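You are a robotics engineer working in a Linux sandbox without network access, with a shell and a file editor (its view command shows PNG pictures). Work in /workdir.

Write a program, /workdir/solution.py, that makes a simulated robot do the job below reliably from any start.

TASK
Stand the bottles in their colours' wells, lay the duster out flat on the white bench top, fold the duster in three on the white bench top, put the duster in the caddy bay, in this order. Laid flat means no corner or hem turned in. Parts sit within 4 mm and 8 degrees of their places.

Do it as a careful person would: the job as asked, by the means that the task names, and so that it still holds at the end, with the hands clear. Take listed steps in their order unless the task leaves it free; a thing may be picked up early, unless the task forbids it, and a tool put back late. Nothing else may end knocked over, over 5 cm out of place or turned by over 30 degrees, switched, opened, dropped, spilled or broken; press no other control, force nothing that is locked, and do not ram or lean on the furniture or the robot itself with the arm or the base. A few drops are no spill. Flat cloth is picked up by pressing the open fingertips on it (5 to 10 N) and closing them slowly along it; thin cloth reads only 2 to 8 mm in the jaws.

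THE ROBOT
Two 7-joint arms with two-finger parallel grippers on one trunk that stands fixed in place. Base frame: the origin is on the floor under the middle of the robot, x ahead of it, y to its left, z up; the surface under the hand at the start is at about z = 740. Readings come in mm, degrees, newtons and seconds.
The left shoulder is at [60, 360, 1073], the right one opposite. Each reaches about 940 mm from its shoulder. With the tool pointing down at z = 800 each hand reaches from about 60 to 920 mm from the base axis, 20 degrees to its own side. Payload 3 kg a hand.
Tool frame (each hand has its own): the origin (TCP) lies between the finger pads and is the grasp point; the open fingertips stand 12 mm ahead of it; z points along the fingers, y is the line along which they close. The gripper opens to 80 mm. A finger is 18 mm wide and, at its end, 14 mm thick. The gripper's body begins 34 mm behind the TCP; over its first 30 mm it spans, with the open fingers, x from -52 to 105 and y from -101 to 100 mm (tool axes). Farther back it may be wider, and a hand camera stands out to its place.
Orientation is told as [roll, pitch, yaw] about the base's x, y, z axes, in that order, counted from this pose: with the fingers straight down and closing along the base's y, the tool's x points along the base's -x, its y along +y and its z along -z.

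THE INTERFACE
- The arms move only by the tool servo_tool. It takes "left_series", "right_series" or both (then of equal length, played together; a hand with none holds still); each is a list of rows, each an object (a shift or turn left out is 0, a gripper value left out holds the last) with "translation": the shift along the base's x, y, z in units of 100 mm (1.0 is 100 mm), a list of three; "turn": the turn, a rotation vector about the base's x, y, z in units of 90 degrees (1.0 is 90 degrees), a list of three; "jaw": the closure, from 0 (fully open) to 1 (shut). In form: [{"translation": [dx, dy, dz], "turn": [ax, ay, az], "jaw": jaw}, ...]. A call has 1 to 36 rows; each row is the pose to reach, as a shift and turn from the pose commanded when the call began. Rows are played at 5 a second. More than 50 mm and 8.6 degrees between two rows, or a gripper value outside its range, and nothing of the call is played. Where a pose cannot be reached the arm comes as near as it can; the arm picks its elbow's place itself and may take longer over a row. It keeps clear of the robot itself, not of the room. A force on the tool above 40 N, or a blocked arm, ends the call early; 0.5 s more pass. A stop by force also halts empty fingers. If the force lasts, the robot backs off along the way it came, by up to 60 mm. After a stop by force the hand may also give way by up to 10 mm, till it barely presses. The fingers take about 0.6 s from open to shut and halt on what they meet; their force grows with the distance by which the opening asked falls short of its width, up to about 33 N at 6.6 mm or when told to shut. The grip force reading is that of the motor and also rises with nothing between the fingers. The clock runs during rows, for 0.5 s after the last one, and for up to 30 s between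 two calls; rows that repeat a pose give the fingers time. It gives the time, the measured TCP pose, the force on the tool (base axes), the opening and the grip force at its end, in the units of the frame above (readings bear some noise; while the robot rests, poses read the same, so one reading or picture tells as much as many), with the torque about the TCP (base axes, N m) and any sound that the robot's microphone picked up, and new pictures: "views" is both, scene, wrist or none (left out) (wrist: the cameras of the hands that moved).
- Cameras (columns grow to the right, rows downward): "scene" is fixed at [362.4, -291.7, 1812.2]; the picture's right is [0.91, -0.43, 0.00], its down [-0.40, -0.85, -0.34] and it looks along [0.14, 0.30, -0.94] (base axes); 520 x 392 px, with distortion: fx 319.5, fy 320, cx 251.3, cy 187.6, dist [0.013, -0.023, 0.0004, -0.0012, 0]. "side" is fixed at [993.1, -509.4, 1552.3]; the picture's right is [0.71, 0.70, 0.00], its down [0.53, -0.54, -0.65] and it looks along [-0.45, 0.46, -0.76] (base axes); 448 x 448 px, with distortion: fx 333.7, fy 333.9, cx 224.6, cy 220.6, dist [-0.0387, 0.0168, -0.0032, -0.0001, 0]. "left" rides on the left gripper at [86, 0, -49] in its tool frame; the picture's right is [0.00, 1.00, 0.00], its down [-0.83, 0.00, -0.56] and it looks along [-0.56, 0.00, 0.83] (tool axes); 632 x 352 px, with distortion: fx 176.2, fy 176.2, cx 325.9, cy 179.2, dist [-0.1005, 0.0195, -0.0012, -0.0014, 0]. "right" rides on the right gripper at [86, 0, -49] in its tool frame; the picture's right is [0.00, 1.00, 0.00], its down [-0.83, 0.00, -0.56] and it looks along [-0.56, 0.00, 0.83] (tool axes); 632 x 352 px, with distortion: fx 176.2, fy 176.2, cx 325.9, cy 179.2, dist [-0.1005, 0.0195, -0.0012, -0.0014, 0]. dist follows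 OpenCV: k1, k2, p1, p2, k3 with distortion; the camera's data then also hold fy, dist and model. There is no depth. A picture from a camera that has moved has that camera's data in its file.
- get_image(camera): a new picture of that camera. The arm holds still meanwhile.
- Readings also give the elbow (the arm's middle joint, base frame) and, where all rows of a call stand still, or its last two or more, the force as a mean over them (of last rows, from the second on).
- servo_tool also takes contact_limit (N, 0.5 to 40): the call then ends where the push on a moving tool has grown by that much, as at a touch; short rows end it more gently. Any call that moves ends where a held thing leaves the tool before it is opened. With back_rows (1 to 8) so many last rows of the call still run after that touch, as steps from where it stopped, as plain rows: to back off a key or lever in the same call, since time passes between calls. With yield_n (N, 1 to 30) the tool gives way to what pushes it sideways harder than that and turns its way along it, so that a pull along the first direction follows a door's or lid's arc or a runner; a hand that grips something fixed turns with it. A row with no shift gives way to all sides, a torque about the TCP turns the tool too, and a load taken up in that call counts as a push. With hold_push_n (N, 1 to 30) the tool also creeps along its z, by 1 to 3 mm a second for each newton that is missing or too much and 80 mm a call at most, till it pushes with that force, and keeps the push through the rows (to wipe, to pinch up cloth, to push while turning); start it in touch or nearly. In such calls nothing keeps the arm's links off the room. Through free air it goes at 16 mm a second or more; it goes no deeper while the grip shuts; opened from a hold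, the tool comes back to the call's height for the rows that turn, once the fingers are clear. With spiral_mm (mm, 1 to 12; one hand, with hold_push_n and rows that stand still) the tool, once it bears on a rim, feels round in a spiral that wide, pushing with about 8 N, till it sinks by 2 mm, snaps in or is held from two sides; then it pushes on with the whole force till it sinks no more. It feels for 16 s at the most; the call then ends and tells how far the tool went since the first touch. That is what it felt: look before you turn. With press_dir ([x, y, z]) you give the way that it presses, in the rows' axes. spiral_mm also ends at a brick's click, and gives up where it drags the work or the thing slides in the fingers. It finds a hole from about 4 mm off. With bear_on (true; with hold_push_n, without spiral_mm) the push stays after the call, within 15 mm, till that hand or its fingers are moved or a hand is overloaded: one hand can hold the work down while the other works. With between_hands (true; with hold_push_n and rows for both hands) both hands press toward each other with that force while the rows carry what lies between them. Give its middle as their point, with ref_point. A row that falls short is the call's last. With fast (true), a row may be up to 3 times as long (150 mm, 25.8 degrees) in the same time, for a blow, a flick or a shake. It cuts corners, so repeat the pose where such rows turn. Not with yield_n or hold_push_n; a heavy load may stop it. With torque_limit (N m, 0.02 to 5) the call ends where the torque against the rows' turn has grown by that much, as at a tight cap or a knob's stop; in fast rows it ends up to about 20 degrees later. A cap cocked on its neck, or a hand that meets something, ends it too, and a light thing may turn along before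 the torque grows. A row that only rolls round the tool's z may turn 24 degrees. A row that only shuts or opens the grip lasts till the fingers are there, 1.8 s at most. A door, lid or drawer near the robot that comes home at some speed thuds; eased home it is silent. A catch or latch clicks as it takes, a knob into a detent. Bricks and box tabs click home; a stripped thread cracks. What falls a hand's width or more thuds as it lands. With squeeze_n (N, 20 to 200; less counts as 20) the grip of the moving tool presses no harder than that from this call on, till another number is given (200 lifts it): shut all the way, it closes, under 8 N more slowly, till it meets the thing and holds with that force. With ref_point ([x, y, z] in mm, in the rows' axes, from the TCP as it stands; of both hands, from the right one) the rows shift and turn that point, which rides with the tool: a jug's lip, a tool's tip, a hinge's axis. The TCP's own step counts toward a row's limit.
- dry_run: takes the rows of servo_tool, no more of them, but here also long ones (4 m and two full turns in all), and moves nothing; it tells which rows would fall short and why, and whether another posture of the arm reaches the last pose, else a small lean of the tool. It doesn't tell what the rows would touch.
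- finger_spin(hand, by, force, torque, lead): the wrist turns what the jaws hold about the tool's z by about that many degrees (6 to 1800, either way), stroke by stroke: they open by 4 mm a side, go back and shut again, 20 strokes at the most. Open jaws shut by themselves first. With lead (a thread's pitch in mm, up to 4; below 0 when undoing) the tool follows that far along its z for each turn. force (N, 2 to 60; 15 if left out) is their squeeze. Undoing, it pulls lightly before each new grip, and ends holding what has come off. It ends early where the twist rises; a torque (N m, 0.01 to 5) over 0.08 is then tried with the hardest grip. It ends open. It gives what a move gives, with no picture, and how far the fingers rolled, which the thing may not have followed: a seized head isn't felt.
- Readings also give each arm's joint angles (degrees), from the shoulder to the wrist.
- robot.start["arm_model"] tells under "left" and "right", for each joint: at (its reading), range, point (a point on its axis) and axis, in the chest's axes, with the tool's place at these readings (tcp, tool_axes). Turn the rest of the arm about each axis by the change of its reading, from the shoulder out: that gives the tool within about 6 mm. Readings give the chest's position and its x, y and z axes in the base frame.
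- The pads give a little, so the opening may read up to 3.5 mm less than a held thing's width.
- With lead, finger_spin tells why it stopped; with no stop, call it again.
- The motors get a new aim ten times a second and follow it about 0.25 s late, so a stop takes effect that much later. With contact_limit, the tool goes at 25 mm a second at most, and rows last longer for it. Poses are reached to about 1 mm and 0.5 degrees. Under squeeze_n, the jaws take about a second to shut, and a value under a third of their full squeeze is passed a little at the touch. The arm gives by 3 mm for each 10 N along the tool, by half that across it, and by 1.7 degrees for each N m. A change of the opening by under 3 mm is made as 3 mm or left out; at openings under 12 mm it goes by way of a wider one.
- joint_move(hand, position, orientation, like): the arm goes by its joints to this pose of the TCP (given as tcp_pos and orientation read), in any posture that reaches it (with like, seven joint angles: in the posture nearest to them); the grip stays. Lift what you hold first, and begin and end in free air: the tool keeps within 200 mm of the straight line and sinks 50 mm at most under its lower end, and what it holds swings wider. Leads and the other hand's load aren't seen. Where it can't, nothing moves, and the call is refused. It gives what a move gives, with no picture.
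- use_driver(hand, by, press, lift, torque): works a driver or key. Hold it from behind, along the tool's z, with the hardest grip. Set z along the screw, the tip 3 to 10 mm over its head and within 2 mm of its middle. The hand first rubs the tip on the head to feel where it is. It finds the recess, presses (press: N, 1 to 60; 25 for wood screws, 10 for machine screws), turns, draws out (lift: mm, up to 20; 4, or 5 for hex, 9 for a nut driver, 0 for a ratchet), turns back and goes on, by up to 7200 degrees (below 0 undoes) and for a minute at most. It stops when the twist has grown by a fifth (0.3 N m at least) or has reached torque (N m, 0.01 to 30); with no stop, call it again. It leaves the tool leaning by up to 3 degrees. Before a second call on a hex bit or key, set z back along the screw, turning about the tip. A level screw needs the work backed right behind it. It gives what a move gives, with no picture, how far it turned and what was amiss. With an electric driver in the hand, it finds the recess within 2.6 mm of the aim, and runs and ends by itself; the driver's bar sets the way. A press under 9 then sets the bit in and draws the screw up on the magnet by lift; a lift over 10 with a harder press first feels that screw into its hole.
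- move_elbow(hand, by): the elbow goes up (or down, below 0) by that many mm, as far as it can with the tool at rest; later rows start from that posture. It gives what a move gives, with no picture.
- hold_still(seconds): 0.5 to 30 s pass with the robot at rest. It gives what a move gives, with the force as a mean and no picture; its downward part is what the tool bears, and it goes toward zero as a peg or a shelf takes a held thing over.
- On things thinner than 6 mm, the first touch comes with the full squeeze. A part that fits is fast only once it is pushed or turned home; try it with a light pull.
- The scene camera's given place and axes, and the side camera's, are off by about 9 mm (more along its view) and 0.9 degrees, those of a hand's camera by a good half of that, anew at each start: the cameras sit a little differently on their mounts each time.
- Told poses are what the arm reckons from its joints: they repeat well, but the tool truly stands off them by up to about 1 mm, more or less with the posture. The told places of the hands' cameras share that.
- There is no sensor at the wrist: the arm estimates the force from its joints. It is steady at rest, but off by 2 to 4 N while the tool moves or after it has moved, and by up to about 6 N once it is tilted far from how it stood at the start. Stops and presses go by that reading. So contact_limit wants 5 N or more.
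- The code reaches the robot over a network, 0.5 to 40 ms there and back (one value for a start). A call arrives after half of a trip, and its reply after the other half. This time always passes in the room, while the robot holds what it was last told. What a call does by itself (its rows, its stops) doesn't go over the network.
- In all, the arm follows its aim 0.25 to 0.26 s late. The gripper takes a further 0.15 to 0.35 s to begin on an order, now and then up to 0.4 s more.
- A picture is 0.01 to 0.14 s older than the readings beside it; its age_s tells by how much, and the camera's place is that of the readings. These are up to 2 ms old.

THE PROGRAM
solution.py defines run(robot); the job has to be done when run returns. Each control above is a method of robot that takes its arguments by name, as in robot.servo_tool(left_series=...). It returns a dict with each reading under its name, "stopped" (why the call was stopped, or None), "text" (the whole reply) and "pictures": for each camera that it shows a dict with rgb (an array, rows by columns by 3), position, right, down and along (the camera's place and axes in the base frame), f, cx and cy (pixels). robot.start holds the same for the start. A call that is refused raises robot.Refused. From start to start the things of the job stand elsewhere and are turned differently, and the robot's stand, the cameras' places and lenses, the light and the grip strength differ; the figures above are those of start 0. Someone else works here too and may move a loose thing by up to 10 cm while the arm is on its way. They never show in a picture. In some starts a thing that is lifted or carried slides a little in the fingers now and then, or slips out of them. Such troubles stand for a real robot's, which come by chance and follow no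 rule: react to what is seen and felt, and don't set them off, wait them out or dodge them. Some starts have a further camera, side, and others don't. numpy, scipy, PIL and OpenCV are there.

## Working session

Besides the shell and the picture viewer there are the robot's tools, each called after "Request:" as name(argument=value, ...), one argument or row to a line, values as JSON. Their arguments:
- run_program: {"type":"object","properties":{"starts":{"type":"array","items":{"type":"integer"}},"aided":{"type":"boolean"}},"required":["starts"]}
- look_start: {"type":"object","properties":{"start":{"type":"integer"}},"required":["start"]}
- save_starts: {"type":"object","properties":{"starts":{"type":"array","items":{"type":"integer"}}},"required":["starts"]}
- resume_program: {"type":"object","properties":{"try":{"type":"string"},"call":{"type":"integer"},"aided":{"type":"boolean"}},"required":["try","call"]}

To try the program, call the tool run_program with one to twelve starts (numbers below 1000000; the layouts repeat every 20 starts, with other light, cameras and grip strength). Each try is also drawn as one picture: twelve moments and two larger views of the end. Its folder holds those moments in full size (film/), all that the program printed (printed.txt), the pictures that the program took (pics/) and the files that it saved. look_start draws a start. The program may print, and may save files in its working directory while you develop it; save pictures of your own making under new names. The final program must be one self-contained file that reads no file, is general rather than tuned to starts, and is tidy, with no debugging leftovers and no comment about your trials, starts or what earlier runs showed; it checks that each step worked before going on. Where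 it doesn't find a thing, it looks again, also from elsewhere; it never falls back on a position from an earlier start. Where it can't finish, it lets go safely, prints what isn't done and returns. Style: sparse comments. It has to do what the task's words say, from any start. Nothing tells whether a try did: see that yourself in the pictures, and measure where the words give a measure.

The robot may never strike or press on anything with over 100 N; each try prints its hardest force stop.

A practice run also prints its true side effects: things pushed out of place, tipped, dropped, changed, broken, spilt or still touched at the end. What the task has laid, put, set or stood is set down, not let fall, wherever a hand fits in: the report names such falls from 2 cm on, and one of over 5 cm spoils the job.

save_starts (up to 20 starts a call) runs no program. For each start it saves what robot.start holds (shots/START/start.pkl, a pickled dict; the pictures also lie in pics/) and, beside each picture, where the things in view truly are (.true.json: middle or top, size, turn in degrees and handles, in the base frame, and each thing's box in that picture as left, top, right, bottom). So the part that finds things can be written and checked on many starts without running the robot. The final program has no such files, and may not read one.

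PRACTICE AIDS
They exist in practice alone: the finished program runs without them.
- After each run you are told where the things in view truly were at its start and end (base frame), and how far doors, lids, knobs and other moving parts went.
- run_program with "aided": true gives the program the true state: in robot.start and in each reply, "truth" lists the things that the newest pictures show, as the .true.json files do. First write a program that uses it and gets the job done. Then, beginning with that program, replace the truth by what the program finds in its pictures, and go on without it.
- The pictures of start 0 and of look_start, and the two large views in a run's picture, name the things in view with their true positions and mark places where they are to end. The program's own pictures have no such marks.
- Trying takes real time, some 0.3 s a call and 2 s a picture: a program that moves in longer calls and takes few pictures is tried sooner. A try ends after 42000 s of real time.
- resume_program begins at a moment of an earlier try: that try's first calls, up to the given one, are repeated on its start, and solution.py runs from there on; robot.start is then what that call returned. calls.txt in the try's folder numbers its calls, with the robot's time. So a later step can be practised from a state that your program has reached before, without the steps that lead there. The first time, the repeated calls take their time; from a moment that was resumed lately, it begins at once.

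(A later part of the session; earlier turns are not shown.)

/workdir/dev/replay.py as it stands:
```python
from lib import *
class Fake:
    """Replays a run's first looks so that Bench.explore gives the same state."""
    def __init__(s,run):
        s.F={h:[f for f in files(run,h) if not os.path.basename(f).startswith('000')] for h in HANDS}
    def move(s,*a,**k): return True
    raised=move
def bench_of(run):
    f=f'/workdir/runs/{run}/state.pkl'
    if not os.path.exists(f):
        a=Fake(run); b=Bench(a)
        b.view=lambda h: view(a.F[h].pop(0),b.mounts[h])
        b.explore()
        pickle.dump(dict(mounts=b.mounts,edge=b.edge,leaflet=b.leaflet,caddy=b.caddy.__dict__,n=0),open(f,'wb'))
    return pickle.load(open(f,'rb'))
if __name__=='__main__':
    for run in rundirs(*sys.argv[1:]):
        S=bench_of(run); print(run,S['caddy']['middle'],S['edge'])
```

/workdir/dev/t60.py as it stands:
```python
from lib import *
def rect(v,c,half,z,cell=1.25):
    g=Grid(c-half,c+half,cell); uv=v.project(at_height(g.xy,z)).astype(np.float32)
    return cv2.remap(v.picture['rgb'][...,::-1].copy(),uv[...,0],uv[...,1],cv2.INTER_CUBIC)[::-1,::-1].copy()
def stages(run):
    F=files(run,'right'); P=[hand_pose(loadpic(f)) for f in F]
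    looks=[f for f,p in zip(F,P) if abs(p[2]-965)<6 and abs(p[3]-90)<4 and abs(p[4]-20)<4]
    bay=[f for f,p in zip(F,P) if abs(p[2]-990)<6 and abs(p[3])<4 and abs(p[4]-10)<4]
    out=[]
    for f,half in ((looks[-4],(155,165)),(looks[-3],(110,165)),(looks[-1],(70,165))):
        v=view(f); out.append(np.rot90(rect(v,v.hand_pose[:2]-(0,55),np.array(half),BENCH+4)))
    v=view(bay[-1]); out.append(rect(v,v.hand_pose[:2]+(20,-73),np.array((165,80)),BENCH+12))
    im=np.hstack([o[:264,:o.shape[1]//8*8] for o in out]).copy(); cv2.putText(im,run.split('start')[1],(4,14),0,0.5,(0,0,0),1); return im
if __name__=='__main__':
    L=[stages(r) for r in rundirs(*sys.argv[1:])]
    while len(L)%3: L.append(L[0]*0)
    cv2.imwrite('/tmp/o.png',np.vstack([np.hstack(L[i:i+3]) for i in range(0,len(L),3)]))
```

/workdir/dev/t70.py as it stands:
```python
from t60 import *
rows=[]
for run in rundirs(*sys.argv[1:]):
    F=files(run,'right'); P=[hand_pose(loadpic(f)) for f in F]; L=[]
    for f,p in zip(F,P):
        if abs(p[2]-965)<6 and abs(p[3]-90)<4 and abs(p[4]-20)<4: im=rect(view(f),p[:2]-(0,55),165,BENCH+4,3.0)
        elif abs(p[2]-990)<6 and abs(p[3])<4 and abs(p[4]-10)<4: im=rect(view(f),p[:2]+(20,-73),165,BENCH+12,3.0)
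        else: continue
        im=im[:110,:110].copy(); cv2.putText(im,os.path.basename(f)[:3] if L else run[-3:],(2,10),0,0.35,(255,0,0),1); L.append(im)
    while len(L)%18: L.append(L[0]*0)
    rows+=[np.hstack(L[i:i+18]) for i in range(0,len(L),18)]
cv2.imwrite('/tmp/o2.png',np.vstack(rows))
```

Request:
run_program(
  starts=[332,333,334,335,336,337,338,339,340,341,342,343],
)

```text
start 332: the program ran to its end; ended at 477 s after 187 calls; force stops 0; side effects: none; picture: runs/101_start332/film.png
truly, at the start (base frame, mm): glass cleaner bottle middle [539.0, 233.0, 818.0], turned 73.0 degrees; bath cleaner bottle middle [606.0, 44.0, 818.0], turned 46.0 degrees; wood polish bottle middle [375.0, 305.0, 818.0], turned 122.0 degrees; air freshener bottle middle [736.0, 241.0, 818.0], turned -145.0 degrees; duster middle [506.0, -7.0, 756.0], its own corners [[508.0, 12.0, 742.0], [612.0, -66.0, 745.0], [427.0, -116.0, 742.0], [422.0, 40.0, 751.0]], 44% lying open; white bench top top [695.0, -150.0, 740.0], turned -90.0 degrees; caddy bay top [525.0, -413.0, 744.0], turned -90.0 degrees; caddy middle [525.0, -450.0, 767.0], turned -90.0 degrees; caddy leaflet middle [911.0, -226.0, 873.0], turned -88.0 degrees
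truly, at the end (base frame, mm): glass cleaner bottle middle [641.0, -525.0, 822.0], turned 74.0 degrees; bath cleaner bottle middle [563.0, -523.0, 822.0], turned 46.0 degrees; wood polish bottle middle [487.0, -523.0, 822.0], turned 121.0 degrees; air freshener bottle middle [409.0, -523.0, 822.0], turned -145.0 degrees; duster middle [524.0, -411.0, 751.0], its own corners [[658.0, -382.0, 766.0], [655.0, -432.0, 763.0], [394.0, -441.0, 755.0], [398.0, -369.0, 758.0]], 36% lying open; white bench top top [695.0, -150.0, 740.0], turned -90.0 degrees; caddy bay top [525.0, -413.0, 744.0], turned -90.0 degrees; caddy middle [525.0, -450.0, 767.0], turned -90.0 degrees

start 333: the program ran to its end; ended at 1029 s after 431 calls; force stops 0; side effects: none; picture: runs/101_start333/film.png
truly, at the start (base frame, mm): glass cleaner bottle middle [394.0, 397.0, 818.0], turned 15.0 degrees; bath cleaner bottle middle [486.0, 406.0, 818.0], turned 85.0 degrees; wood polish bottle middle [738.0, 207.0, 818.0], turned -18.0 degrees; air freshener bottle middle [596.0, 270.0, 818.0], turned -74.0 degrees; duster middle [362.0, 47.0, 755.0], its own corners [[392.0, 46.0, 743.0], [452.0, -39.0, 744.0], [336.0, -47.0, 742.0], [262.0, 98.0, 751.0]], 44% lying open; white bench top top [595.0, -100.0, 740.0], turned -90.0 degrees; caddy bay top [425.0, -363.0, 744.0], turned -90.0 degrees; caddy leaflet middle [738.0, -209.0, 873.0], turned -82.0 degrees; caddy middle [425.0, -400.0, 767.0], turned -90.0 degrees
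truly, at the end (base frame, mm): glass cleaner bottle middle [541.0, -474.0, 822.0], turned 9.0 degrees; bath cleaner bottle middle [463.0, -474.0, 822.0], turned 82.0 degrees; wood polish bottle middle [387.0, -474.0, 822.0], turned -18.0 degrees; air freshener bottle middle [309.0, -474.0, 822.0], turned 100.0 degrees; duster middle [426.0, -366.0, 754.0], its own corners [[299.0, -376.0, 764.0], [299.0, -320.0, 763.0], [560.0, -340.0, 762.0], [547.0, -383.0, 770.0]], 32% lying open; white bench top top [595.0, -100.0, 740.0], turned -90.0 degrees; caddy bay top [425.0, -363.0, 744.0], turned -90.0 degrees; caddy middle [425.0, -401.0, 767.0], turned -90.0 degrees

start 334: the program ran to its end; ended at 727 s after 307 calls; force stops 0; side effects: none; picture: runs/101_start334/film.png
truly, at the start (base frame, mm): glass cleaner bottle middle [567.0, 468.0, 818.0], turned 15.0 degrees; bath cleaner bottle middle [678.0, 294.0, 818.0], turned 91.0 degrees; wood polish bottle middle [825.0, 349.0, 818.0], turned 26.0 degrees; air freshener bottle middle [443.0, 403.0, 818.0], turned 13.0 degrees; duster middle [450.0, 167.0, 757.0], its own corners [[473.0, 179.0, 743.0], [548.0, 95.0, 742.0], [421.0, 68.0, 745.0], [361.0, 220.0, 748.0]], 41% lying open; white bench top top [695.0, 0.0, 740.0], turned -90.0 degrees; caddy bay top [525.0, -263.0, 744.0], turned -90.0 degrees; caddy middle [525.0, -300.0, 767.0], turned -90.0 degrees
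truly, at the end (base frame, mm): glass cleaner bottle middle [641.0, -373.0, 822.0], turned 14.0 degrees; bath cleaner bottle middle [564.0, -373.0, 822.0], turned 92.0 degrees; wood polish bottle middle [487.0, -372.0, 822.0], turned 13.0 degrees; air freshener bottle middle [408.0, -373.0, 822.0], turned -9.0 degrees; duster middle [530.0, -262.0, 751.0], its own corners [[389.0, -276.0, 756.0], [411.0, -227.0, 770.0], [652.0, -234.0, 758.0], [650.0, -294.0, 753.0]], 37% lying open; white bench top top [695.0, 0.0, 740.0], turned -90.0 degrees; caddy bay top [525.0, -262.0, 744.0], turned -90.0 degrees; caddy middle [525.0, -300.0, 767.0], turned -90.0 degrees

start 335: the program ran to its end; ended at 733 s after 330 calls; force stops 0; side effects: none; picture: runs/101_start335/film.png
truly, at the start (base frame, mm): glass cleaner bottle middle [630.0, 417.0, 818.0], turned -8.0 degrees; bath cleaner bottle middle [709.0, 202.0, 818.0], turned 172.0 degrees; wood polish bottle middle [492.0, 295.0, 818.0], turned -65.0 degrees; air freshener bottle middle [401.0, 354.0, 818.0], turned -165.0 degrees; duster middle [420.0, 162.0, 755.0], its own corners [[451.0, 169.0, 742.0], [526.0, 97.0, 742.0], [404.0, 49.0, 743.0], [309.0, 189.0, 748.0]], 46% lying open; white bench top top [645.0, -50.0, 740.0], turned -90.0 degrees; caddy bay top [475.0, -313.0, 744.0], turned -90.0 degrees; caddy leaflet middle [837.0, -136.0, 873.0], turned -100.0 degrees; caddy middle [475.0, -350.0, 767.0], turned -90.0 degrees
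truly, at the end (base frame, mm): glass cleaner bottle middle [591.0, -424.0, 822.0], turned -9.0 degrees; bath cleaner bottle middle [513.0, -424.0, 822.0], turned 171.0 degrees; wood polish bottle middle [437.0, -424.0, 822.0], turned 104.0 degrees; air freshener bottle middle [358.0, -424.0, 822.0], turned -171.0 degrees; duster middle [475.0, -310.0, 751.0], its own corners [[605.0, -277.0, 769.0], [606.0, -330.0, 765.0], [342.0, -334.0, 758.0], [346.0, -273.0, 768.0]], 36% lying open; white bench top top [645.0, -50.0, 740.0], turned -90.0 degrees; caddy bay top [475.0, -313.0, 744.0], turned -90.0 degrees; caddy middle [475.0, -350.0, 767.0], turned -90.0 degrees

start 336: the program ran to its end; ended at 553 s after 239 calls; force stops 0; side effects: none; picture: runs/101_start336/film.png
truly, at the start (base frame, mm): glass cleaner bottle middle [380.0, 334.0, 818.0], turned -148.0 degrees; bath cleaner bottle middle [619.0, 225.0, 818.0], turned 110.0 degrees; wood polish bottle middle [470.0, 312.0, 818.0], turned -44.0 degrees; air freshener bottle middle [874.0, 231.0, 818.0], turned 177.0 degrees; duster middle [454.0, 60.0, 755.0], its own corners [[477.0, 62.0, 742.0], [545.0, -25.0, 742.0], [403.0, -46.0, 755.0], [353.0, 121.0, 748.0]], 45% lying open; white bench top top [695.0, -100.0, 740.0], turned -90.0 degrees; caddy bay top [525.0, -363.0, 744.0], turned -90.0 degrees; caddy middle [525.0, -400.0, 767.0], turned -90.0 degrees; caddy leaflet middle [899.0, -192.0, 873.0], turned -75.0 degrees
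truly, at the end (base frame, mm): glass cleaner bottle middle [641.0, -475.0, 822.0], turned -146.0 degrees; bath cleaner bottle middle [562.0, -474.0, 822.0], turned 112.0 degrees; wood polish bottle middle [486.0, -474.0, 822.0], turned -45.0 degrees; air freshener bottle middle [408.0, -474.0, 822.0], turned 178.0 degrees; duster middle [523.0, -364.0, 754.0], its own corners [[659.0, -339.0, 773.0], [641.0, -370.0, 773.0], [389.0, -391.0, 756.0], [403.0, -315.0, 755.0]], 34% lying open; white bench top top [695.0, -100.0, 740.0], turned -90.0 degrees; caddy bay top [525.0, -363.0, 744.0], turned -90.0 degrees; caddy middle [525.0, -400.0, 767.0], turned -90.0 degrees

start 337: the program ran to its end; ended at 549 s after 236 calls; force stops 0; side effects: none; picture: runs/101_start337/film.png
truly, at the start (base frame, mm): glass cleaner bottle middle [484.0, 456.0, 818.0], turned -68.0 degrees; bath cleaner bottle middle [737.0, 263.0, 818.0], turned 115.0 degrees; wood polish bottle middle [624.0, 287.0, 818.0], turned 175.0 degrees; air freshener bottle middle [715.0, 359.0, 818.0], turned -178.0 degrees; duster middle [522.0, 130.0, 756.0], its own corners [[556.0, 141.0, 742.0], [620.0, 51.0, 742.0], [473.0, 20.0, 763.0], [423.0, 191.0, 742.0]], 45% lying open; white bench top top [695.0, -50.0, 740.0], turned -90.0 degrees; caddy bay top [525.0, -313.0, 744.0], turned -90.0 degrees; caddy leaflet middle [849.0, -167.0, 873.0], turned -97.0 degrees; caddy middle [525.0, -350.0, 767.0], turned -90.0 degrees
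truly, at the end (base frame, mm): glass cleaner bottle middle [641.0, -424.0, 822.0], turned -63.0 degrees; bath cleaner bottle middle [563.0, -424.0, 822.0], turned 117.0 degrees; wood polish bottle middle [487.0, -425.0, 822.0], turned 171.0 degrees; air freshener bottle middle [408.0, -424.0, 822.0], turned -175.0 degrees; duster middle [526.0, -314.0, 752.0], its own corners [[393.0, -332.0, 759.0], [396.0, -271.0, 771.0], [651.0, -268.0, 762.0], [656.0, -342.0, 762.0]], 36% lying open; white bench top top [695.0, -50.0, 740.0], turned -90.0 degrees; caddy bay top [525.0, -313.0, 744.0], turned -90.0 degrees; caddy middle [525.0, -350.0, 767.0], turned -90.0 degrees

start 338: the program ran to its end; ended at 631 s after 259 calls; force stops 0; side effects: none; picture: runs/101_start338/film.png
truly, at the start (base frame, mm): glass cleaner bottle middle [457.0, 200.0, 818.0], turned -142.0 degrees; bath cleaner bottle middle [670.0, 401.0, 818.0], turned -149.0 degrees; wood polish bottle middle [527.0, 292.0, 818.0], turned 136.0 degrees; air freshener bottle middle [653.0, 237.0, 818.0], turned 63.0 degrees; duster middle [353.0, 86.0, 753.0], its own corners [[397.0, 83.0, 743.0], [440.0, -5.0, 742.0], [279.0, -34.0, 742.0], [263.0, 164.0, 742.0]], 52% lying open; white bench top top [595.0, -100.0, 740.0], turned -90.0 degrees; caddy bay top [425.0, -363.0, 744.0], turned -90.0 degrees; caddy leaflet middle [747.0, -106.0, 873.0], turned -104.0 degrees; caddy middle [425.0, -400.0, 767.0], turned -90.0 degrees
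truly, at the end (base frame, mm): glass cleaner bottle middle [541.0, -474.0, 822.0], turned -141.0 degrees; bath cleaner bottle middle [464.0, -474.0, 822.0], turned -153.0 degrees; wood polish bottle middle [388.0, -474.0, 822.0], turned 135.0 degrees; air freshener bottle middle [310.0, -475.0, 822.0], turned -52.0 degrees; duster middle [426.0, -362.0, 751.0], its own corners [[548.0, -322.0, 765.0], [562.0, -377.0, 762.0], [301.0, -399.0, 755.0], [291.0, -333.0, 754.0]], 36% lying open; white bench top top [595.0, -100.0, 740.0], turned -90.0 degrees; caddy bay top [425.0, -363.0, 744.0], turned -90.0 degrees; caddy middle [425.0, -400.0, 767.0], turned -90.0 degrees

start 339: the program ran to its end; ended at 960 s after 377 calls; force stops 0; side effects: none; picture: runs/101_start339/film.png
truly, at the start (base frame, mm): glass cleaner bottle middle [584.0, 275.0, 818.0], turned -162.0 degrees; bath cleaner bottle middle [512.0, 158.0, 818.0], turned -90.0 degrees; wood polish bottle middle [609.0, 151.0, 818.0], turned -92.0 degrees; air freshener bottle middle [386.0, 244.0, 818.0], turned -123.0 degrees; duster middle [388.0, 73.0, 756.0], its own corners [[420.0, 82.0, 742.0], [492.0, 2.0, 742.0], [363.0, -29.0, 750.0], [285.0, 121.0, 745.0]], 45% lying open; white bench top top [645.0, -100.0, 740.0], turned -90.0 degrees; caddy bay top [475.0, -363.0, 744.0], turned -90.0 degrees; caddy leaflet middle [794.0, -153.0, 873.0], turned -78.0 degrees; caddy middle [475.0, -400.0, 767.0], turned -90.0 degrees
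truly, at the end (base frame, mm): glass cleaner bottle middle [590.0, -475.0, 822.0], turned -160.0 degrees; bath cleaner bottle middle [512.0, -473.0, 822.0], turned -90.0 degrees; wood polish bottle middle [436.0, -473.0, 822.0], turned -92.0 degrees; air freshener bottle middle [358.0, -474.0, 822.0], turned -121.0 degrees; duster middle [474.0, -362.0, 752.0], its own corners [[611.0, -341.0, 760.0], [602.0, -383.0, 762.0], [343.0, -386.0, 751.0], [353.0, -320.0, 764.0]], 36% lying open; white bench top top [645.0, -100.0, 740.0], turned -90.0 degrees; caddy bay top [475.0, -363.0, 744.0], turned -90.0 degrees; caddy middle [475.0, -400.0, 767.0], turned -90.0 degrees

start 340: the program ran to its end; ended at 596 s after 237 calls; force stops 0; side effects: none; picture: runs/101_start340/film.png
truly, at the start (base frame, mm): glass cleaner bottle middle [425.0, 234.0, 818.0], turned 104.0 degrees; bath cleaner bottle middle [735.0, 175.0, 818.0], turned -13.0 degrees; wood polish bottle middle [765.0, 369.0, 818.0], turned 138.0 degrees; air freshener bottle middle [607.0, 210.0, 818.0], turned 55.0 degrees; duster middle [498.0, 61.0, 756.0], its own corners [[530.0, 73.0, 742.0], [598.0, -12.0, 742.0], [473.0, -46.0, 751.0], [394.0, 107.0, 746.0]], 44% lying open; white bench top top [745.0, -100.0, 740.0], turned -90.0 degrees; caddy bay top [575.0, -363.0, 744.0], turned -90.0 degrees; caddy middle [575.0, -400.0, 767.0], turned -90.0 degrees
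truly, at the end (base frame, mm): glass cleaner bottle middle [691.0, -474.0, 822.0], turned 101.0 degrees; bath cleaner bottle middle [614.0, -473.0, 822.0], turned -10.0 degrees; wood polish bottle middle [537.0, -473.0, 822.0], turned 136.0 degrees; air freshener bottle middle [459.0, -474.0, 822.0], turned 56.0 degrees; duster middle [576.0, -360.0, 751.0], its own corners [[703.0, -321.0, 768.0], [708.0, -381.0, 763.0], [444.0, -386.0, 752.0], [447.0, -328.0, 770.0]], 35% lying open; white bench top top [745.0, -100.0, 740.0], turned -90.0 degrees; caddy bay top [575.0, -363.0, 744.0], turned -90.0 degrees; caddy middle [575.0, -400.0, 767.0], turned -90.0 degrees

start 341: the program ran to its end; ended at 576 s after 251 calls; force stops 0; side effects: none; picture: runs/101_start341/film.png
truly, at the start (base frame, mm): glass cleaner bottle middle [575.0, 196.0, 818.0], turned 151.0 degrees; bath cleaner bottle middle [477.0, 352.0, 818.0], turned 158.0 degrees; wood polish bottle middle [572.0, 358.0, 818.0], turned 162.0 degrees; air freshener bottle middle [667.0, 337.0, 818.0], turned 178.0 degrees; duster middle [403.0, 172.0, 755.0], its own corners [[428.0, 177.0, 742.0], [496.0, 93.0, 742.0], [377.0, 68.0, 742.0], [307.0, 194.0, 745.0]], 44% lying open; white bench top top [645.0, 0.0, 740.0], turned -90.0 degrees; caddy bay top [475.0, -263.0, 744.0], turned -90.0 degrees; caddy leaflet middle [865.0, 61.0, 873.0], turned -100.0 degrees; caddy middle [475.0, -300.0, 767.0], turned -90.0 degrees
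truly, at the end (base frame, mm): glass cleaner bottle middle [591.0, -373.0, 822.0], turned 151.0 degrees; bath cleaner bottle middle [513.0, -373.0, 822.0], turned 158.0 degrees; wood polish bottle middle [437.0, -373.0, 822.0], turned 160.0 degrees; air freshener bottle middle [358.0, -374.0, 822.0], turned 178.0 degrees; duster middle [474.0, -263.0, 751.0], its own corners [[609.0, -235.0, 763.0], [603.0, -287.0, 765.0], [343.0, -290.0, 755.0], [349.0, -220.0, 759.0]], 35% lying open; white bench top top [645.0, 0.0, 740.0], turned -90.0 degrees; caddy bay top [475.0, -263.0, 744.0], turned -90.0 degrees; caddy middle [475.0, -300.0, 767.0], turned -90.0 degrees

start 342: the program ran to its end; ended at 1038 s after 399 calls; force stops 0; side effects: none; picture: runs/101_start342/film.png
truly, at the start (base frame, mm): glass cleaner bottle middle [462.0, 288.0, 818.0], turned -7.0 degrees; bath cleaner bottle middle [542.0, 171.0, 818.0], turned -104.0 degrees; wood polish bottle middle [417.0, 384.0, 818.0], turned 104.0 degrees; air freshener bottle middle [557.0, 301.0, 818.0], turned -166.0 degrees; duster middle [400.0, 155.0, 755.0], its own corners [[434.0, 161.0, 742.0], [492.0, 69.0, 742.0], [352.0, 41.0, 750.0], [299.0, 214.0, 749.0]], 48% lying open; white bench top top [595.0, -50.0, 740.0], turned -90.0 degrees; caddy bay top [425.0, -313.0, 744.0], turned -90.0 degrees; caddy leaflet middle [729.0, 11.0, 873.0], turned -87.0 degrees; caddy middle [425.0, -350.0, 767.0], turned -90.0 degrees
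truly, at the end (base frame, mm): glass cleaner bottle middle [541.0, -424.0, 822.0], turned -9.0 degrees; bath cleaner bottle middle [464.0, -423.0, 822.0], turned -103.0 degrees; wood polish bottle middle [387.0, -423.0, 822.0], turned 103.0 degrees; air freshener bottle middle [309.0, -424.0, 822.0], turned -166.0 degrees; duster middle [426.0, -311.0, 751.0], its own corners [[296.0, -340.0, 762.0], [297.0, -268.0, 763.0], [558.0, -277.0, 768.0], [558.0, -339.0, 754.0]], 35% lying open; white bench top top [595.0, -50.0, 740.0], turned -90.0 degrees; caddy bay top [425.0, -313.0, 744.0], turned -90.0 degrees; caddy middle [425.0, -350.0, 767.0], turned -90.0 degrees

start 343: the program ran to its end; ended at 786 s after 317 calls; force stops 0; side effects: none; picture: runs/101_start343/film.png
truly, at the start (base frame, mm): glass cleaner bottle middle [556.0, 366.0, 818.0], turned 119.0 degrees; bath cleaner bottle middle [463.0, 292.0, 818.0], turned 82.0 degrees; wood polish bottle middle [276.0, 349.0, 818.0], turned 154.0 degrees; air freshener bottle middle [640.0, 155.0, 818.0], turned -7.0 degrees; duster middle [385.0, 106.0, 755.0], its own corners [[400.0, 152.0, 742.0], [493.0, 65.0, 742.0], [396.0, -5.0, 759.0], [280.0, 101.0, 750.0]], 41% lying open; white bench top top [595.0, -100.0, 740.0], turned -90.0 degrees; caddy bay top [425.0, -363.0, 744.0], turned -90.0 degrees; caddy leaflet middle [768.0, -122.0, 873.0], turned -101.0 degrees; caddy middle [425.0, -400.0, 767.0], turned -90.0 degrees
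truly, at the end (base frame, mm): glass cleaner bottle middle [541.0, -475.0, 822.0], turned 119.0 degrees; bath cleaner bottle middle [464.0, -474.0, 822.0], turned 83.0 degrees; wood polish bottle middle [387.0, -474.0, 822.0], turned 155.0 degrees; air freshener bottle middle [309.0, -473.0, 822.0], turned -8.0 degrees; duster middle [425.0, -362.0, 752.0], its own corners [[556.0, -393.0, 758.0], [554.0, -330.0, 769.0], [293.0, -325.0, 769.0], [294.0, -388.0, 757.0]], 34% lying open; white bench top top [595.0, -100.0, 740.0], turned -90.0 degrees; caddy bay top [425.0, -363.0, 744.0], turned -90.0 degrees; caddy middle [425.0, -400.0, 767.0], turned -90.0 degrees
```

```bash
cd /workdir && for d in runs/101_start*; do echo "$d: $(cat $d/printed.txt | head -5)"; done; cd dev && python t60.py 101; python t94.py 101; python t93.py 101
```

```text
runs/101_start332: 
runs/101_start333: 
runs/101_start334: 
runs/101_start335: 
runs/101_start336: 
runs/101_start337: 
runs/101_start338: 
runs/101_start339: 
runs/101_start340: 
runs/101_start341: 
runs/101_start342: 
runs/101_start343: 
332 *(6,19|h8 t30 274x88) (1,2|h3 t4 270x89)
333 *(5,-3|h-0 t-6 269x84) (3,-1|h-1 t-3 270x85) (1,0|h1 t-2 269x86)
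334 *(0,5|h1 t11 276x93) (1,3|h0 t10 277x94) (2,-0|h0 t1 277x93)
335 *(-3,3|h-1 t6 270x89) (1,1|h-1 t3 270x88)
336 *(1,-1|h3 t1 275x92)
337 *(-1,6|h2 t9 268x92) (1,1|h1 t1 270x92)
338 *(1,17|h4 t29 273x90) (1,7|h-3 t19 272x91) (1,1|h-3 t5 274x90)
339 *(6,12|h3 t22 274x94) (1,1|h1 t2 272x95)
340 *(-5,15|h0 t28 270x90) (1,2|h-2 t5 268x88)
341 *(13,7|h5 t12 274x90) (1,-0|h1 t2 270x90)
342 *(-3,13|h3 t25 270x89) (-0,7|h2 t15 270x89) (1,1|h2 t3 271x89)
343 *(1,-15|h-6 t-26 269x85) (0,1|h0 t-1 269x87)
run lay pic D | W1 flap1 slide1 | W2 flap2 slide2 gap
340 0 229 239 | 167 62 -8 | 85 75 -12  10
341 1 241 246 | 161 71 -13 | 84 67 -8  17
342 2 393 243 | 160 67 -17 | 83 71 -9  12
343 3 313 243 | 160 69 -10 | 78 68 -8  10
332 12 171 245 | 170 66 -10 | 88 70 -9  18
333 13 426 244 | 161 76 -15 | 80 62 -9  18
334 14 294 245 | 168 69 -12 | 92 68 -12  24
335 15 324 246 | 173 62 -11 | 86 76 -13  10
336 16 238 243 | 167 68 -9 | 84 77 -12  7
337 17 225 246 | 174 59 -14 | 87 78 -9  9
338 18 242 246 | 171 64 -10 | 87 79 -9  8
339 19 194 246 | 173 59 -11 | 77 46 -14  32
339 19 375 245 | 167 66 -20 | 93 62 -10  31
```

View /tmp/o.png

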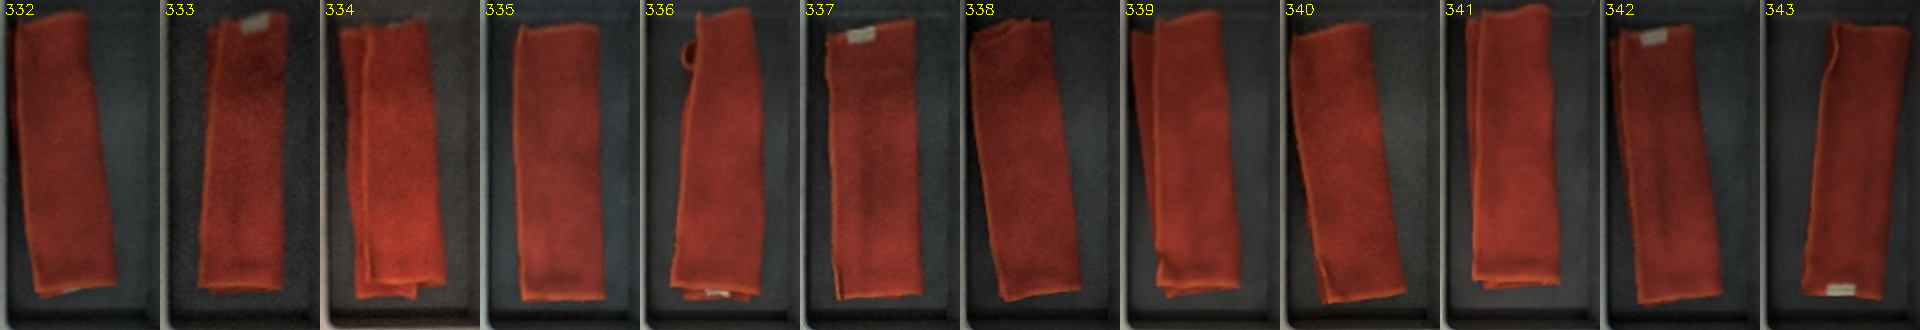

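```bash
cd /workdir/dev && python t60.py 101 && cp /tmp/o.png /tmp/o60.png
```

```text
(no output)
```

View /tmp/o60.png

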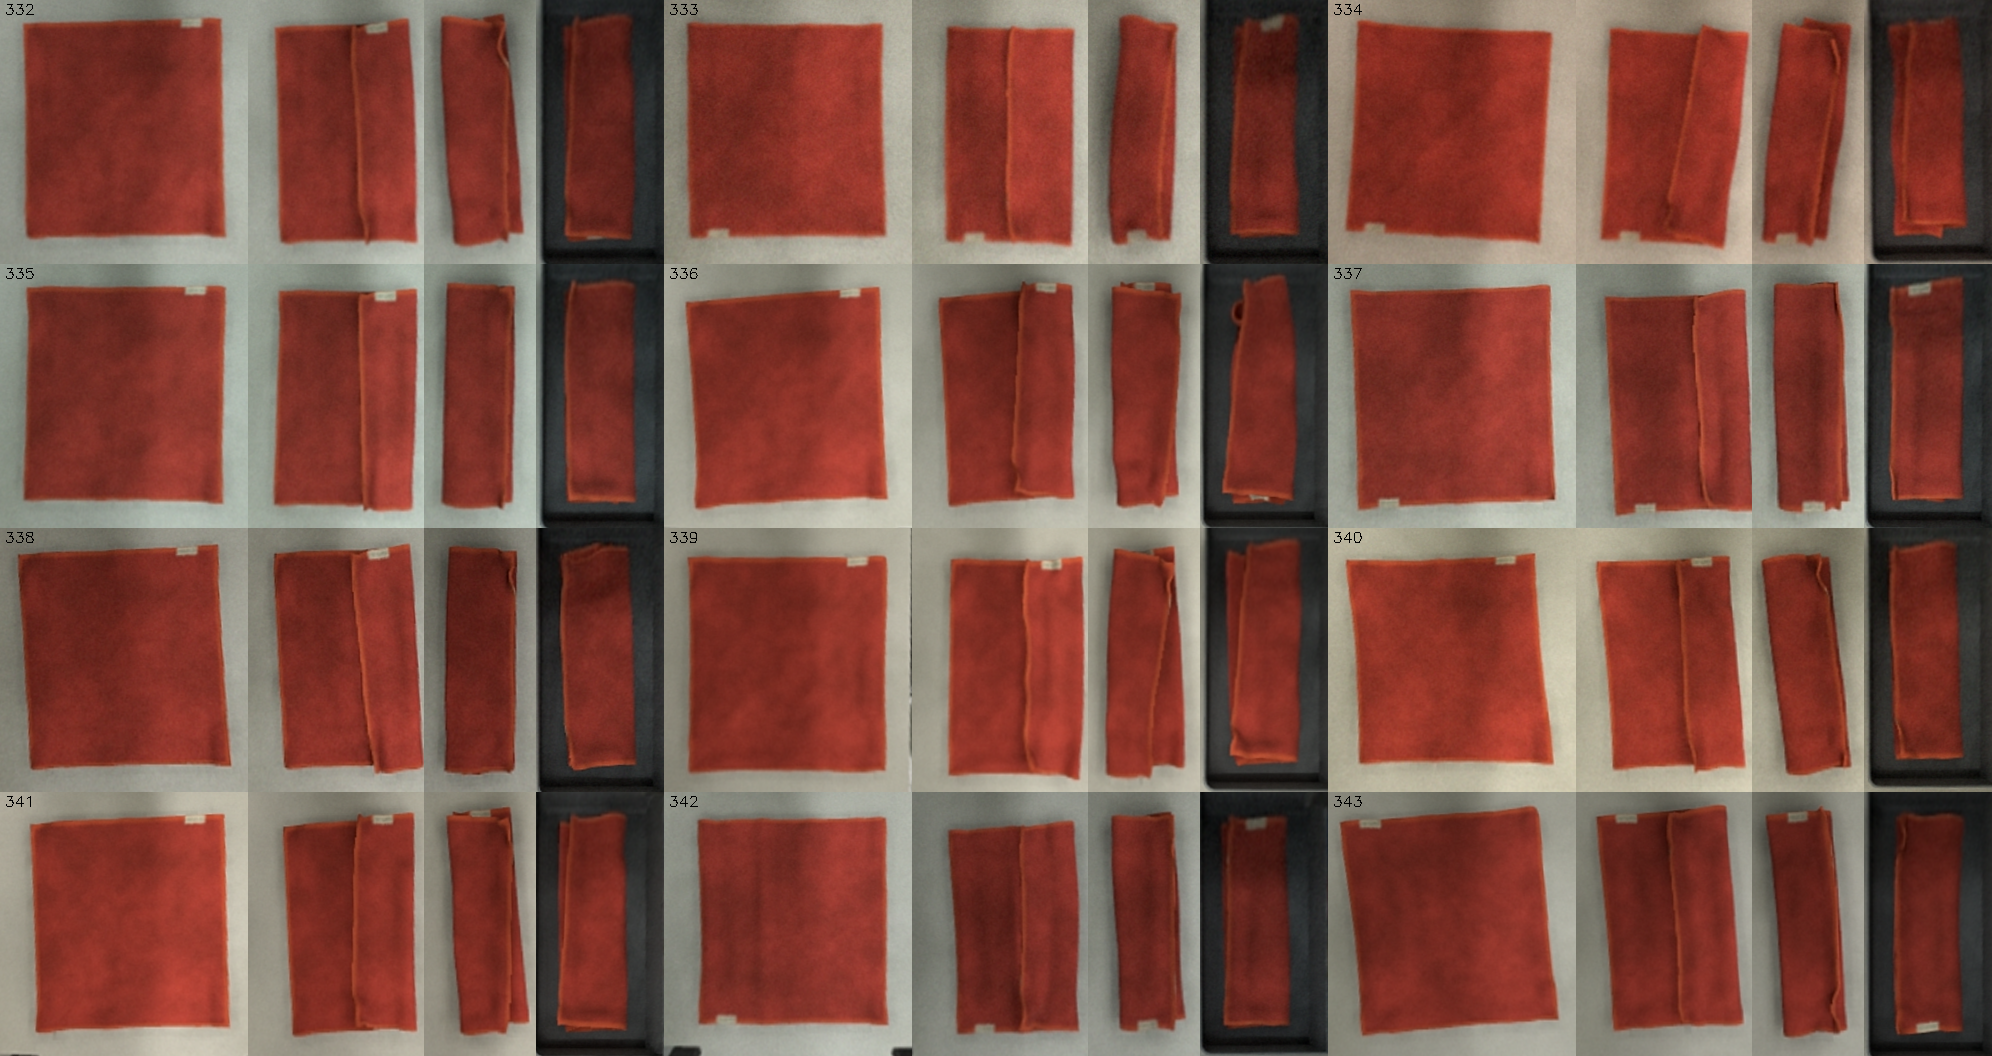

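```bash
cd /workdir/dev && python t70.py 101 333 342 339 && python -c "
from PIL import Image
im=Image.open('/tmp/o2.png'); print(im.size)"; cd /workdir; grep -n "#" solution.py | head -80; grep -nE "open\(|pickle|imwrite|truth|\.save\(|np\.load|start[0-9]" solution.py; python -m pyflakes solution.py 2>/dev/null | head; head -20 runs/101_start333/calls.txt
```

```text
(1980, 660)
30:# Bottle sections: bottom height and radius, top height and radius, whether coloured.
40:# A pinch beside a corner: how far along the side, how much cloth lies under the outer finger, and the opening.
42:# A grip on a fallen bottle: the hand's pose and opening, how far from the foot, and the bottle's width there.
1281:    # A pinch's way in a fold: run, rise, share of a longer flap's extra way, lean and slack in the hem.
1282:    # It opens at the third point, where the flap slants steeply and its slack hem can spring open.
1627:        # Close to its shoulder the arm needs the wrist leaning outward.
1629:        # The hanging strip curls; drawn in over the bay's far rim, it comes to lie straight.
1637:        # An arcing pat lays down the top layer's corner at the end that was held.
1 1.0 s servo_tool
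2 3.1 s servo_tool
3 5.5 s servo_tool
4 7.3 s servo_tool
5 9.2 s servo_tool
6 12.9 s servo_tool
7 17.9 s servo_tool
8 21.0 s servo_tool
9 28.5 s servo_tool
10 28.5 s dry_run
11 30.8 s servo_tool
12 31.7 s servo_tool
13 34.2 s servo_tool
14 35.6 s servo_tool
15 37.4 s servo_tool
16 38.2 s servo_tool
17 40.4 s servo_tool
18 41.5 s servo_tool
19 42.9 s servo_tool
20 45.4 s servo_tool
```

View /tmp/o2.png

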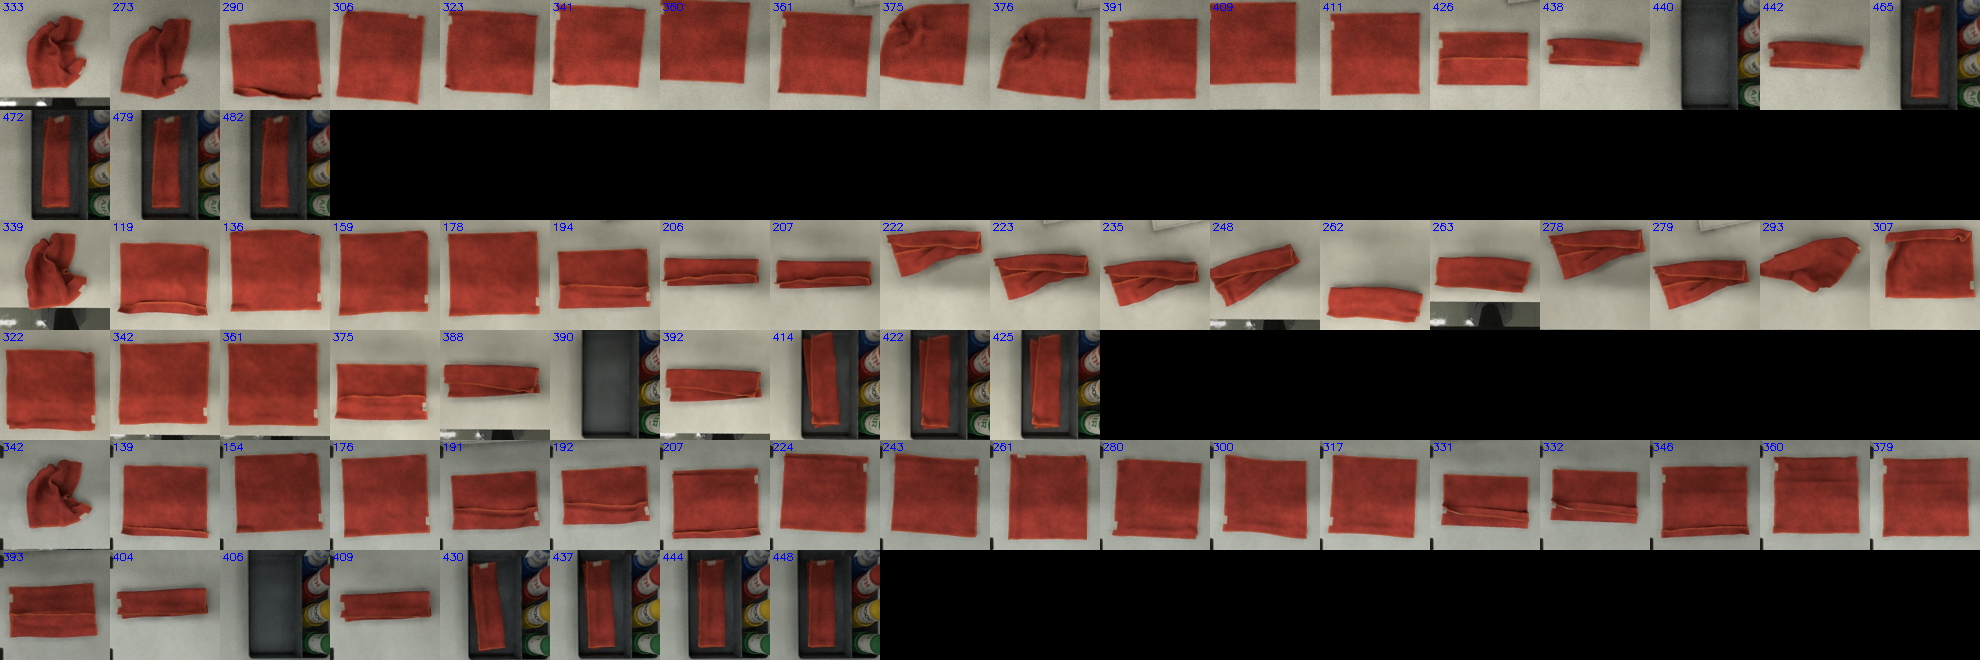

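View /workdir/runs/101_start333/film.png

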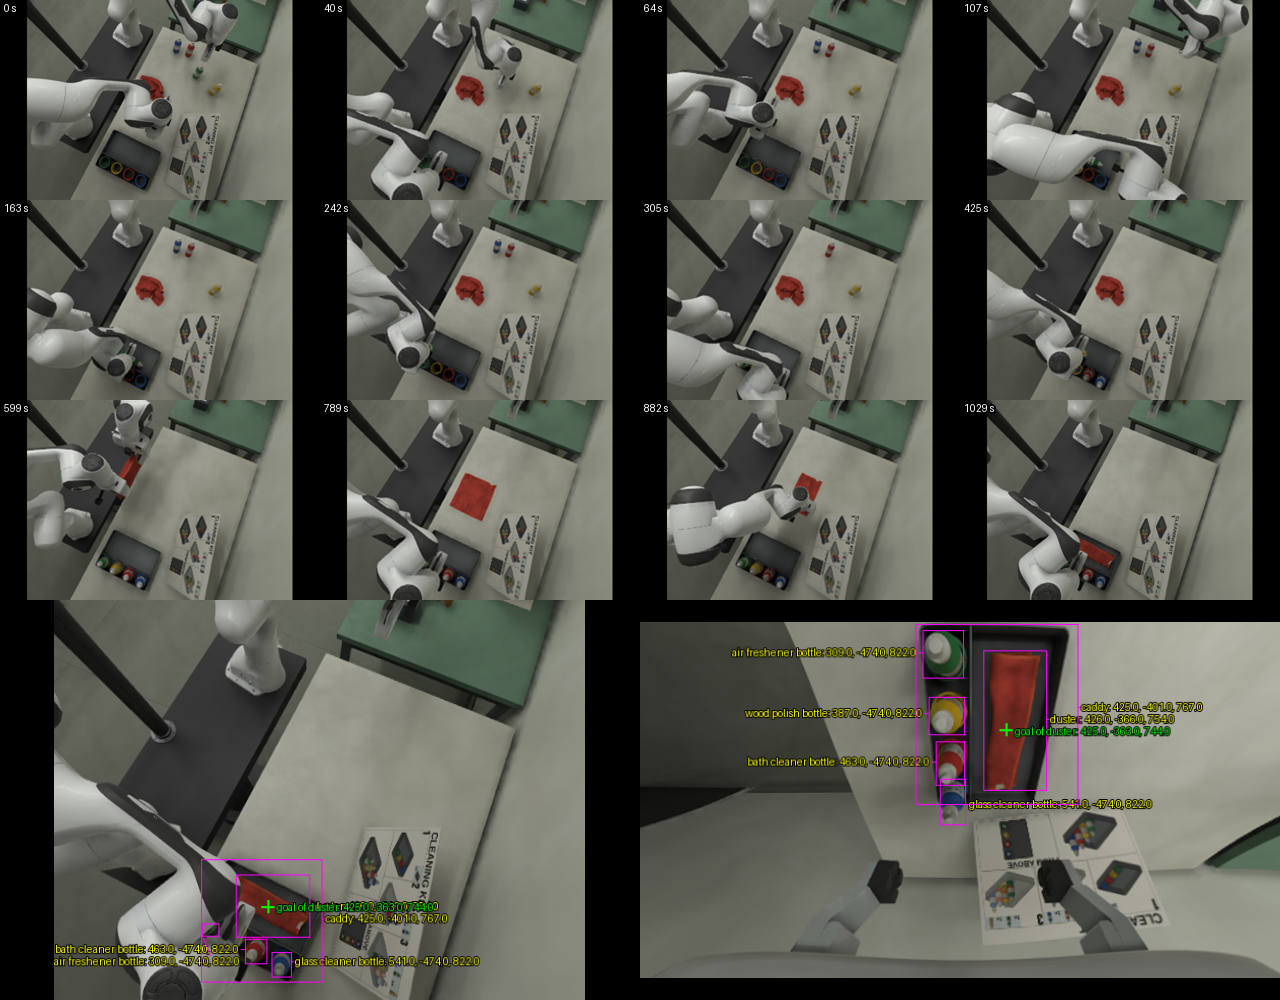

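```bash
cd /workdir && ls runs/101_start333/pics | grep png | head -120 | tr '\n' ' '; echo; grep -v servo_tool runs/101_start333/calls.txt | head -70 | tr '\n' ';'
```

```text
000_left.png 000_right.png 000_scene.png 000_side.png 002_left.png 002_right.png 003_left.png 003_right.png 005_left.png 005_right.png 006_left.png 006_right.png 007_right.png 009_right.png 010_right.png 015_left.png 017_left.png 020_left.png 029_right.png 032_right.png 034_right.png 036_right.png 043_left.png 043_right.png 044_left.png 044_right.png 046_left.png 046_right.png 047_left.png 047_right.png 051_right.png 053_right.png 056_right.png 063_left.png 063_right.png 065_left.png 065_right.png 066_left.png 066_right.png 067_left.png 067_right.png 071_right.png 072_right.png 081_right.png 082_right.png 091_right.png 092_right.png 102_right.png 103_right.png 120_right.png 121_right.png 123_right.png 127_right.png 135_right.png 137_right.png 139_right.png 140_right.png 146_right.png 151_left.png 153_left.png 155_left.png 163_right.png 165_right.png 167_right.png 174_right.png 176_right.png 178_right.png 184_right.png 187_left.png 189_left.png 192_left.png 199_right.png 201_right.png 204_right.png 205_right.png 211_right.png 214_left.png 216_left.png 218_left.png 226_right.png 228_right.png 230_right.png 231_right.png 238_left.png 238_right.png 239_left.png 239_right.png 240_left.png 240_right.png 241_left.png 241_right.png 244_right.png 246_right.png 248_right.png 254_right.png 257_left.png 257_right.png 258_left.png 258_right.png 259_left.png 259_right.png 260_left.png 260_right.png 263_right.png 273_right.png 277_left.png 277_right.png 290_right.png 294_left.png 294_right.png 306_right.png 309_left.png 309_right.png 323_right.png 341_right.png 360_right.png 361_right.png 375_right.png 376_right.png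 378_left.png 
10 28.5 s dry_run;21 45.4 s dry_run;38 81.9 s dry_run;56 123.5 s dry_run;64 140.6 s dry_run;72 157.4 s dry_run;81 176.3 s dry_run;82 177.4 s dry_run;83 177.5 s dry_run;84 177.6 s dry_run;85 177.8 s dry_run;86 177.8 s dry_run;97 208.0 s dry_run;107 228.7 s dry_run;118 252.2 s get_image;120 256.2 s joint_move;121 256.3 s dry_run;132 273.9 s dry_run;142 294.1 s dry_run;152 313.4 s get_image;154 315.3 s dry_run;165 333.1 s dry_run;176 360.2 s get_image;178 361.9 s dry_run;189 381.3 s dry_run;206 415.0 s dry_run;216 435.1 s get_image;225 454.4 s dry_run;235 477.9 s dry_run;248 524.6 s joint_move;250 527.7 s dry_run;264 571.5 s dry_run;278 616.8 s joint_move;316 723.8 s dry_run;326 747.6 s joint_move;329 753.4 s dry_run;362 853.5 s dry_run;363 853.5 s dry_run;364 853.6 s dry_run;376 884.8 s dry_run;
```

```bash
cd /workdir && python - <<'E'
from PIL import Image, ImageDraw
ns="029 032 034 036 043 051 053 056 063 071 072 081 082 091 092 102 103 120 121 123 127 135 137 139".split()
W,H=421,235
im=Image.new('RGB',(W*4,H*6))
for i,n in enumerate(ns):
    a=Image.open(f'runs/101_start333/pics/{n}_right.png').resize((W,H))
    ImageDraw.Draw(a).text((4,4),n,fill=(255,255,0))
    im.paste(a,((i%4)*W,(i//4)*H))
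im.save('/tmp/o3.png')
E
```

```text
(no output)
```

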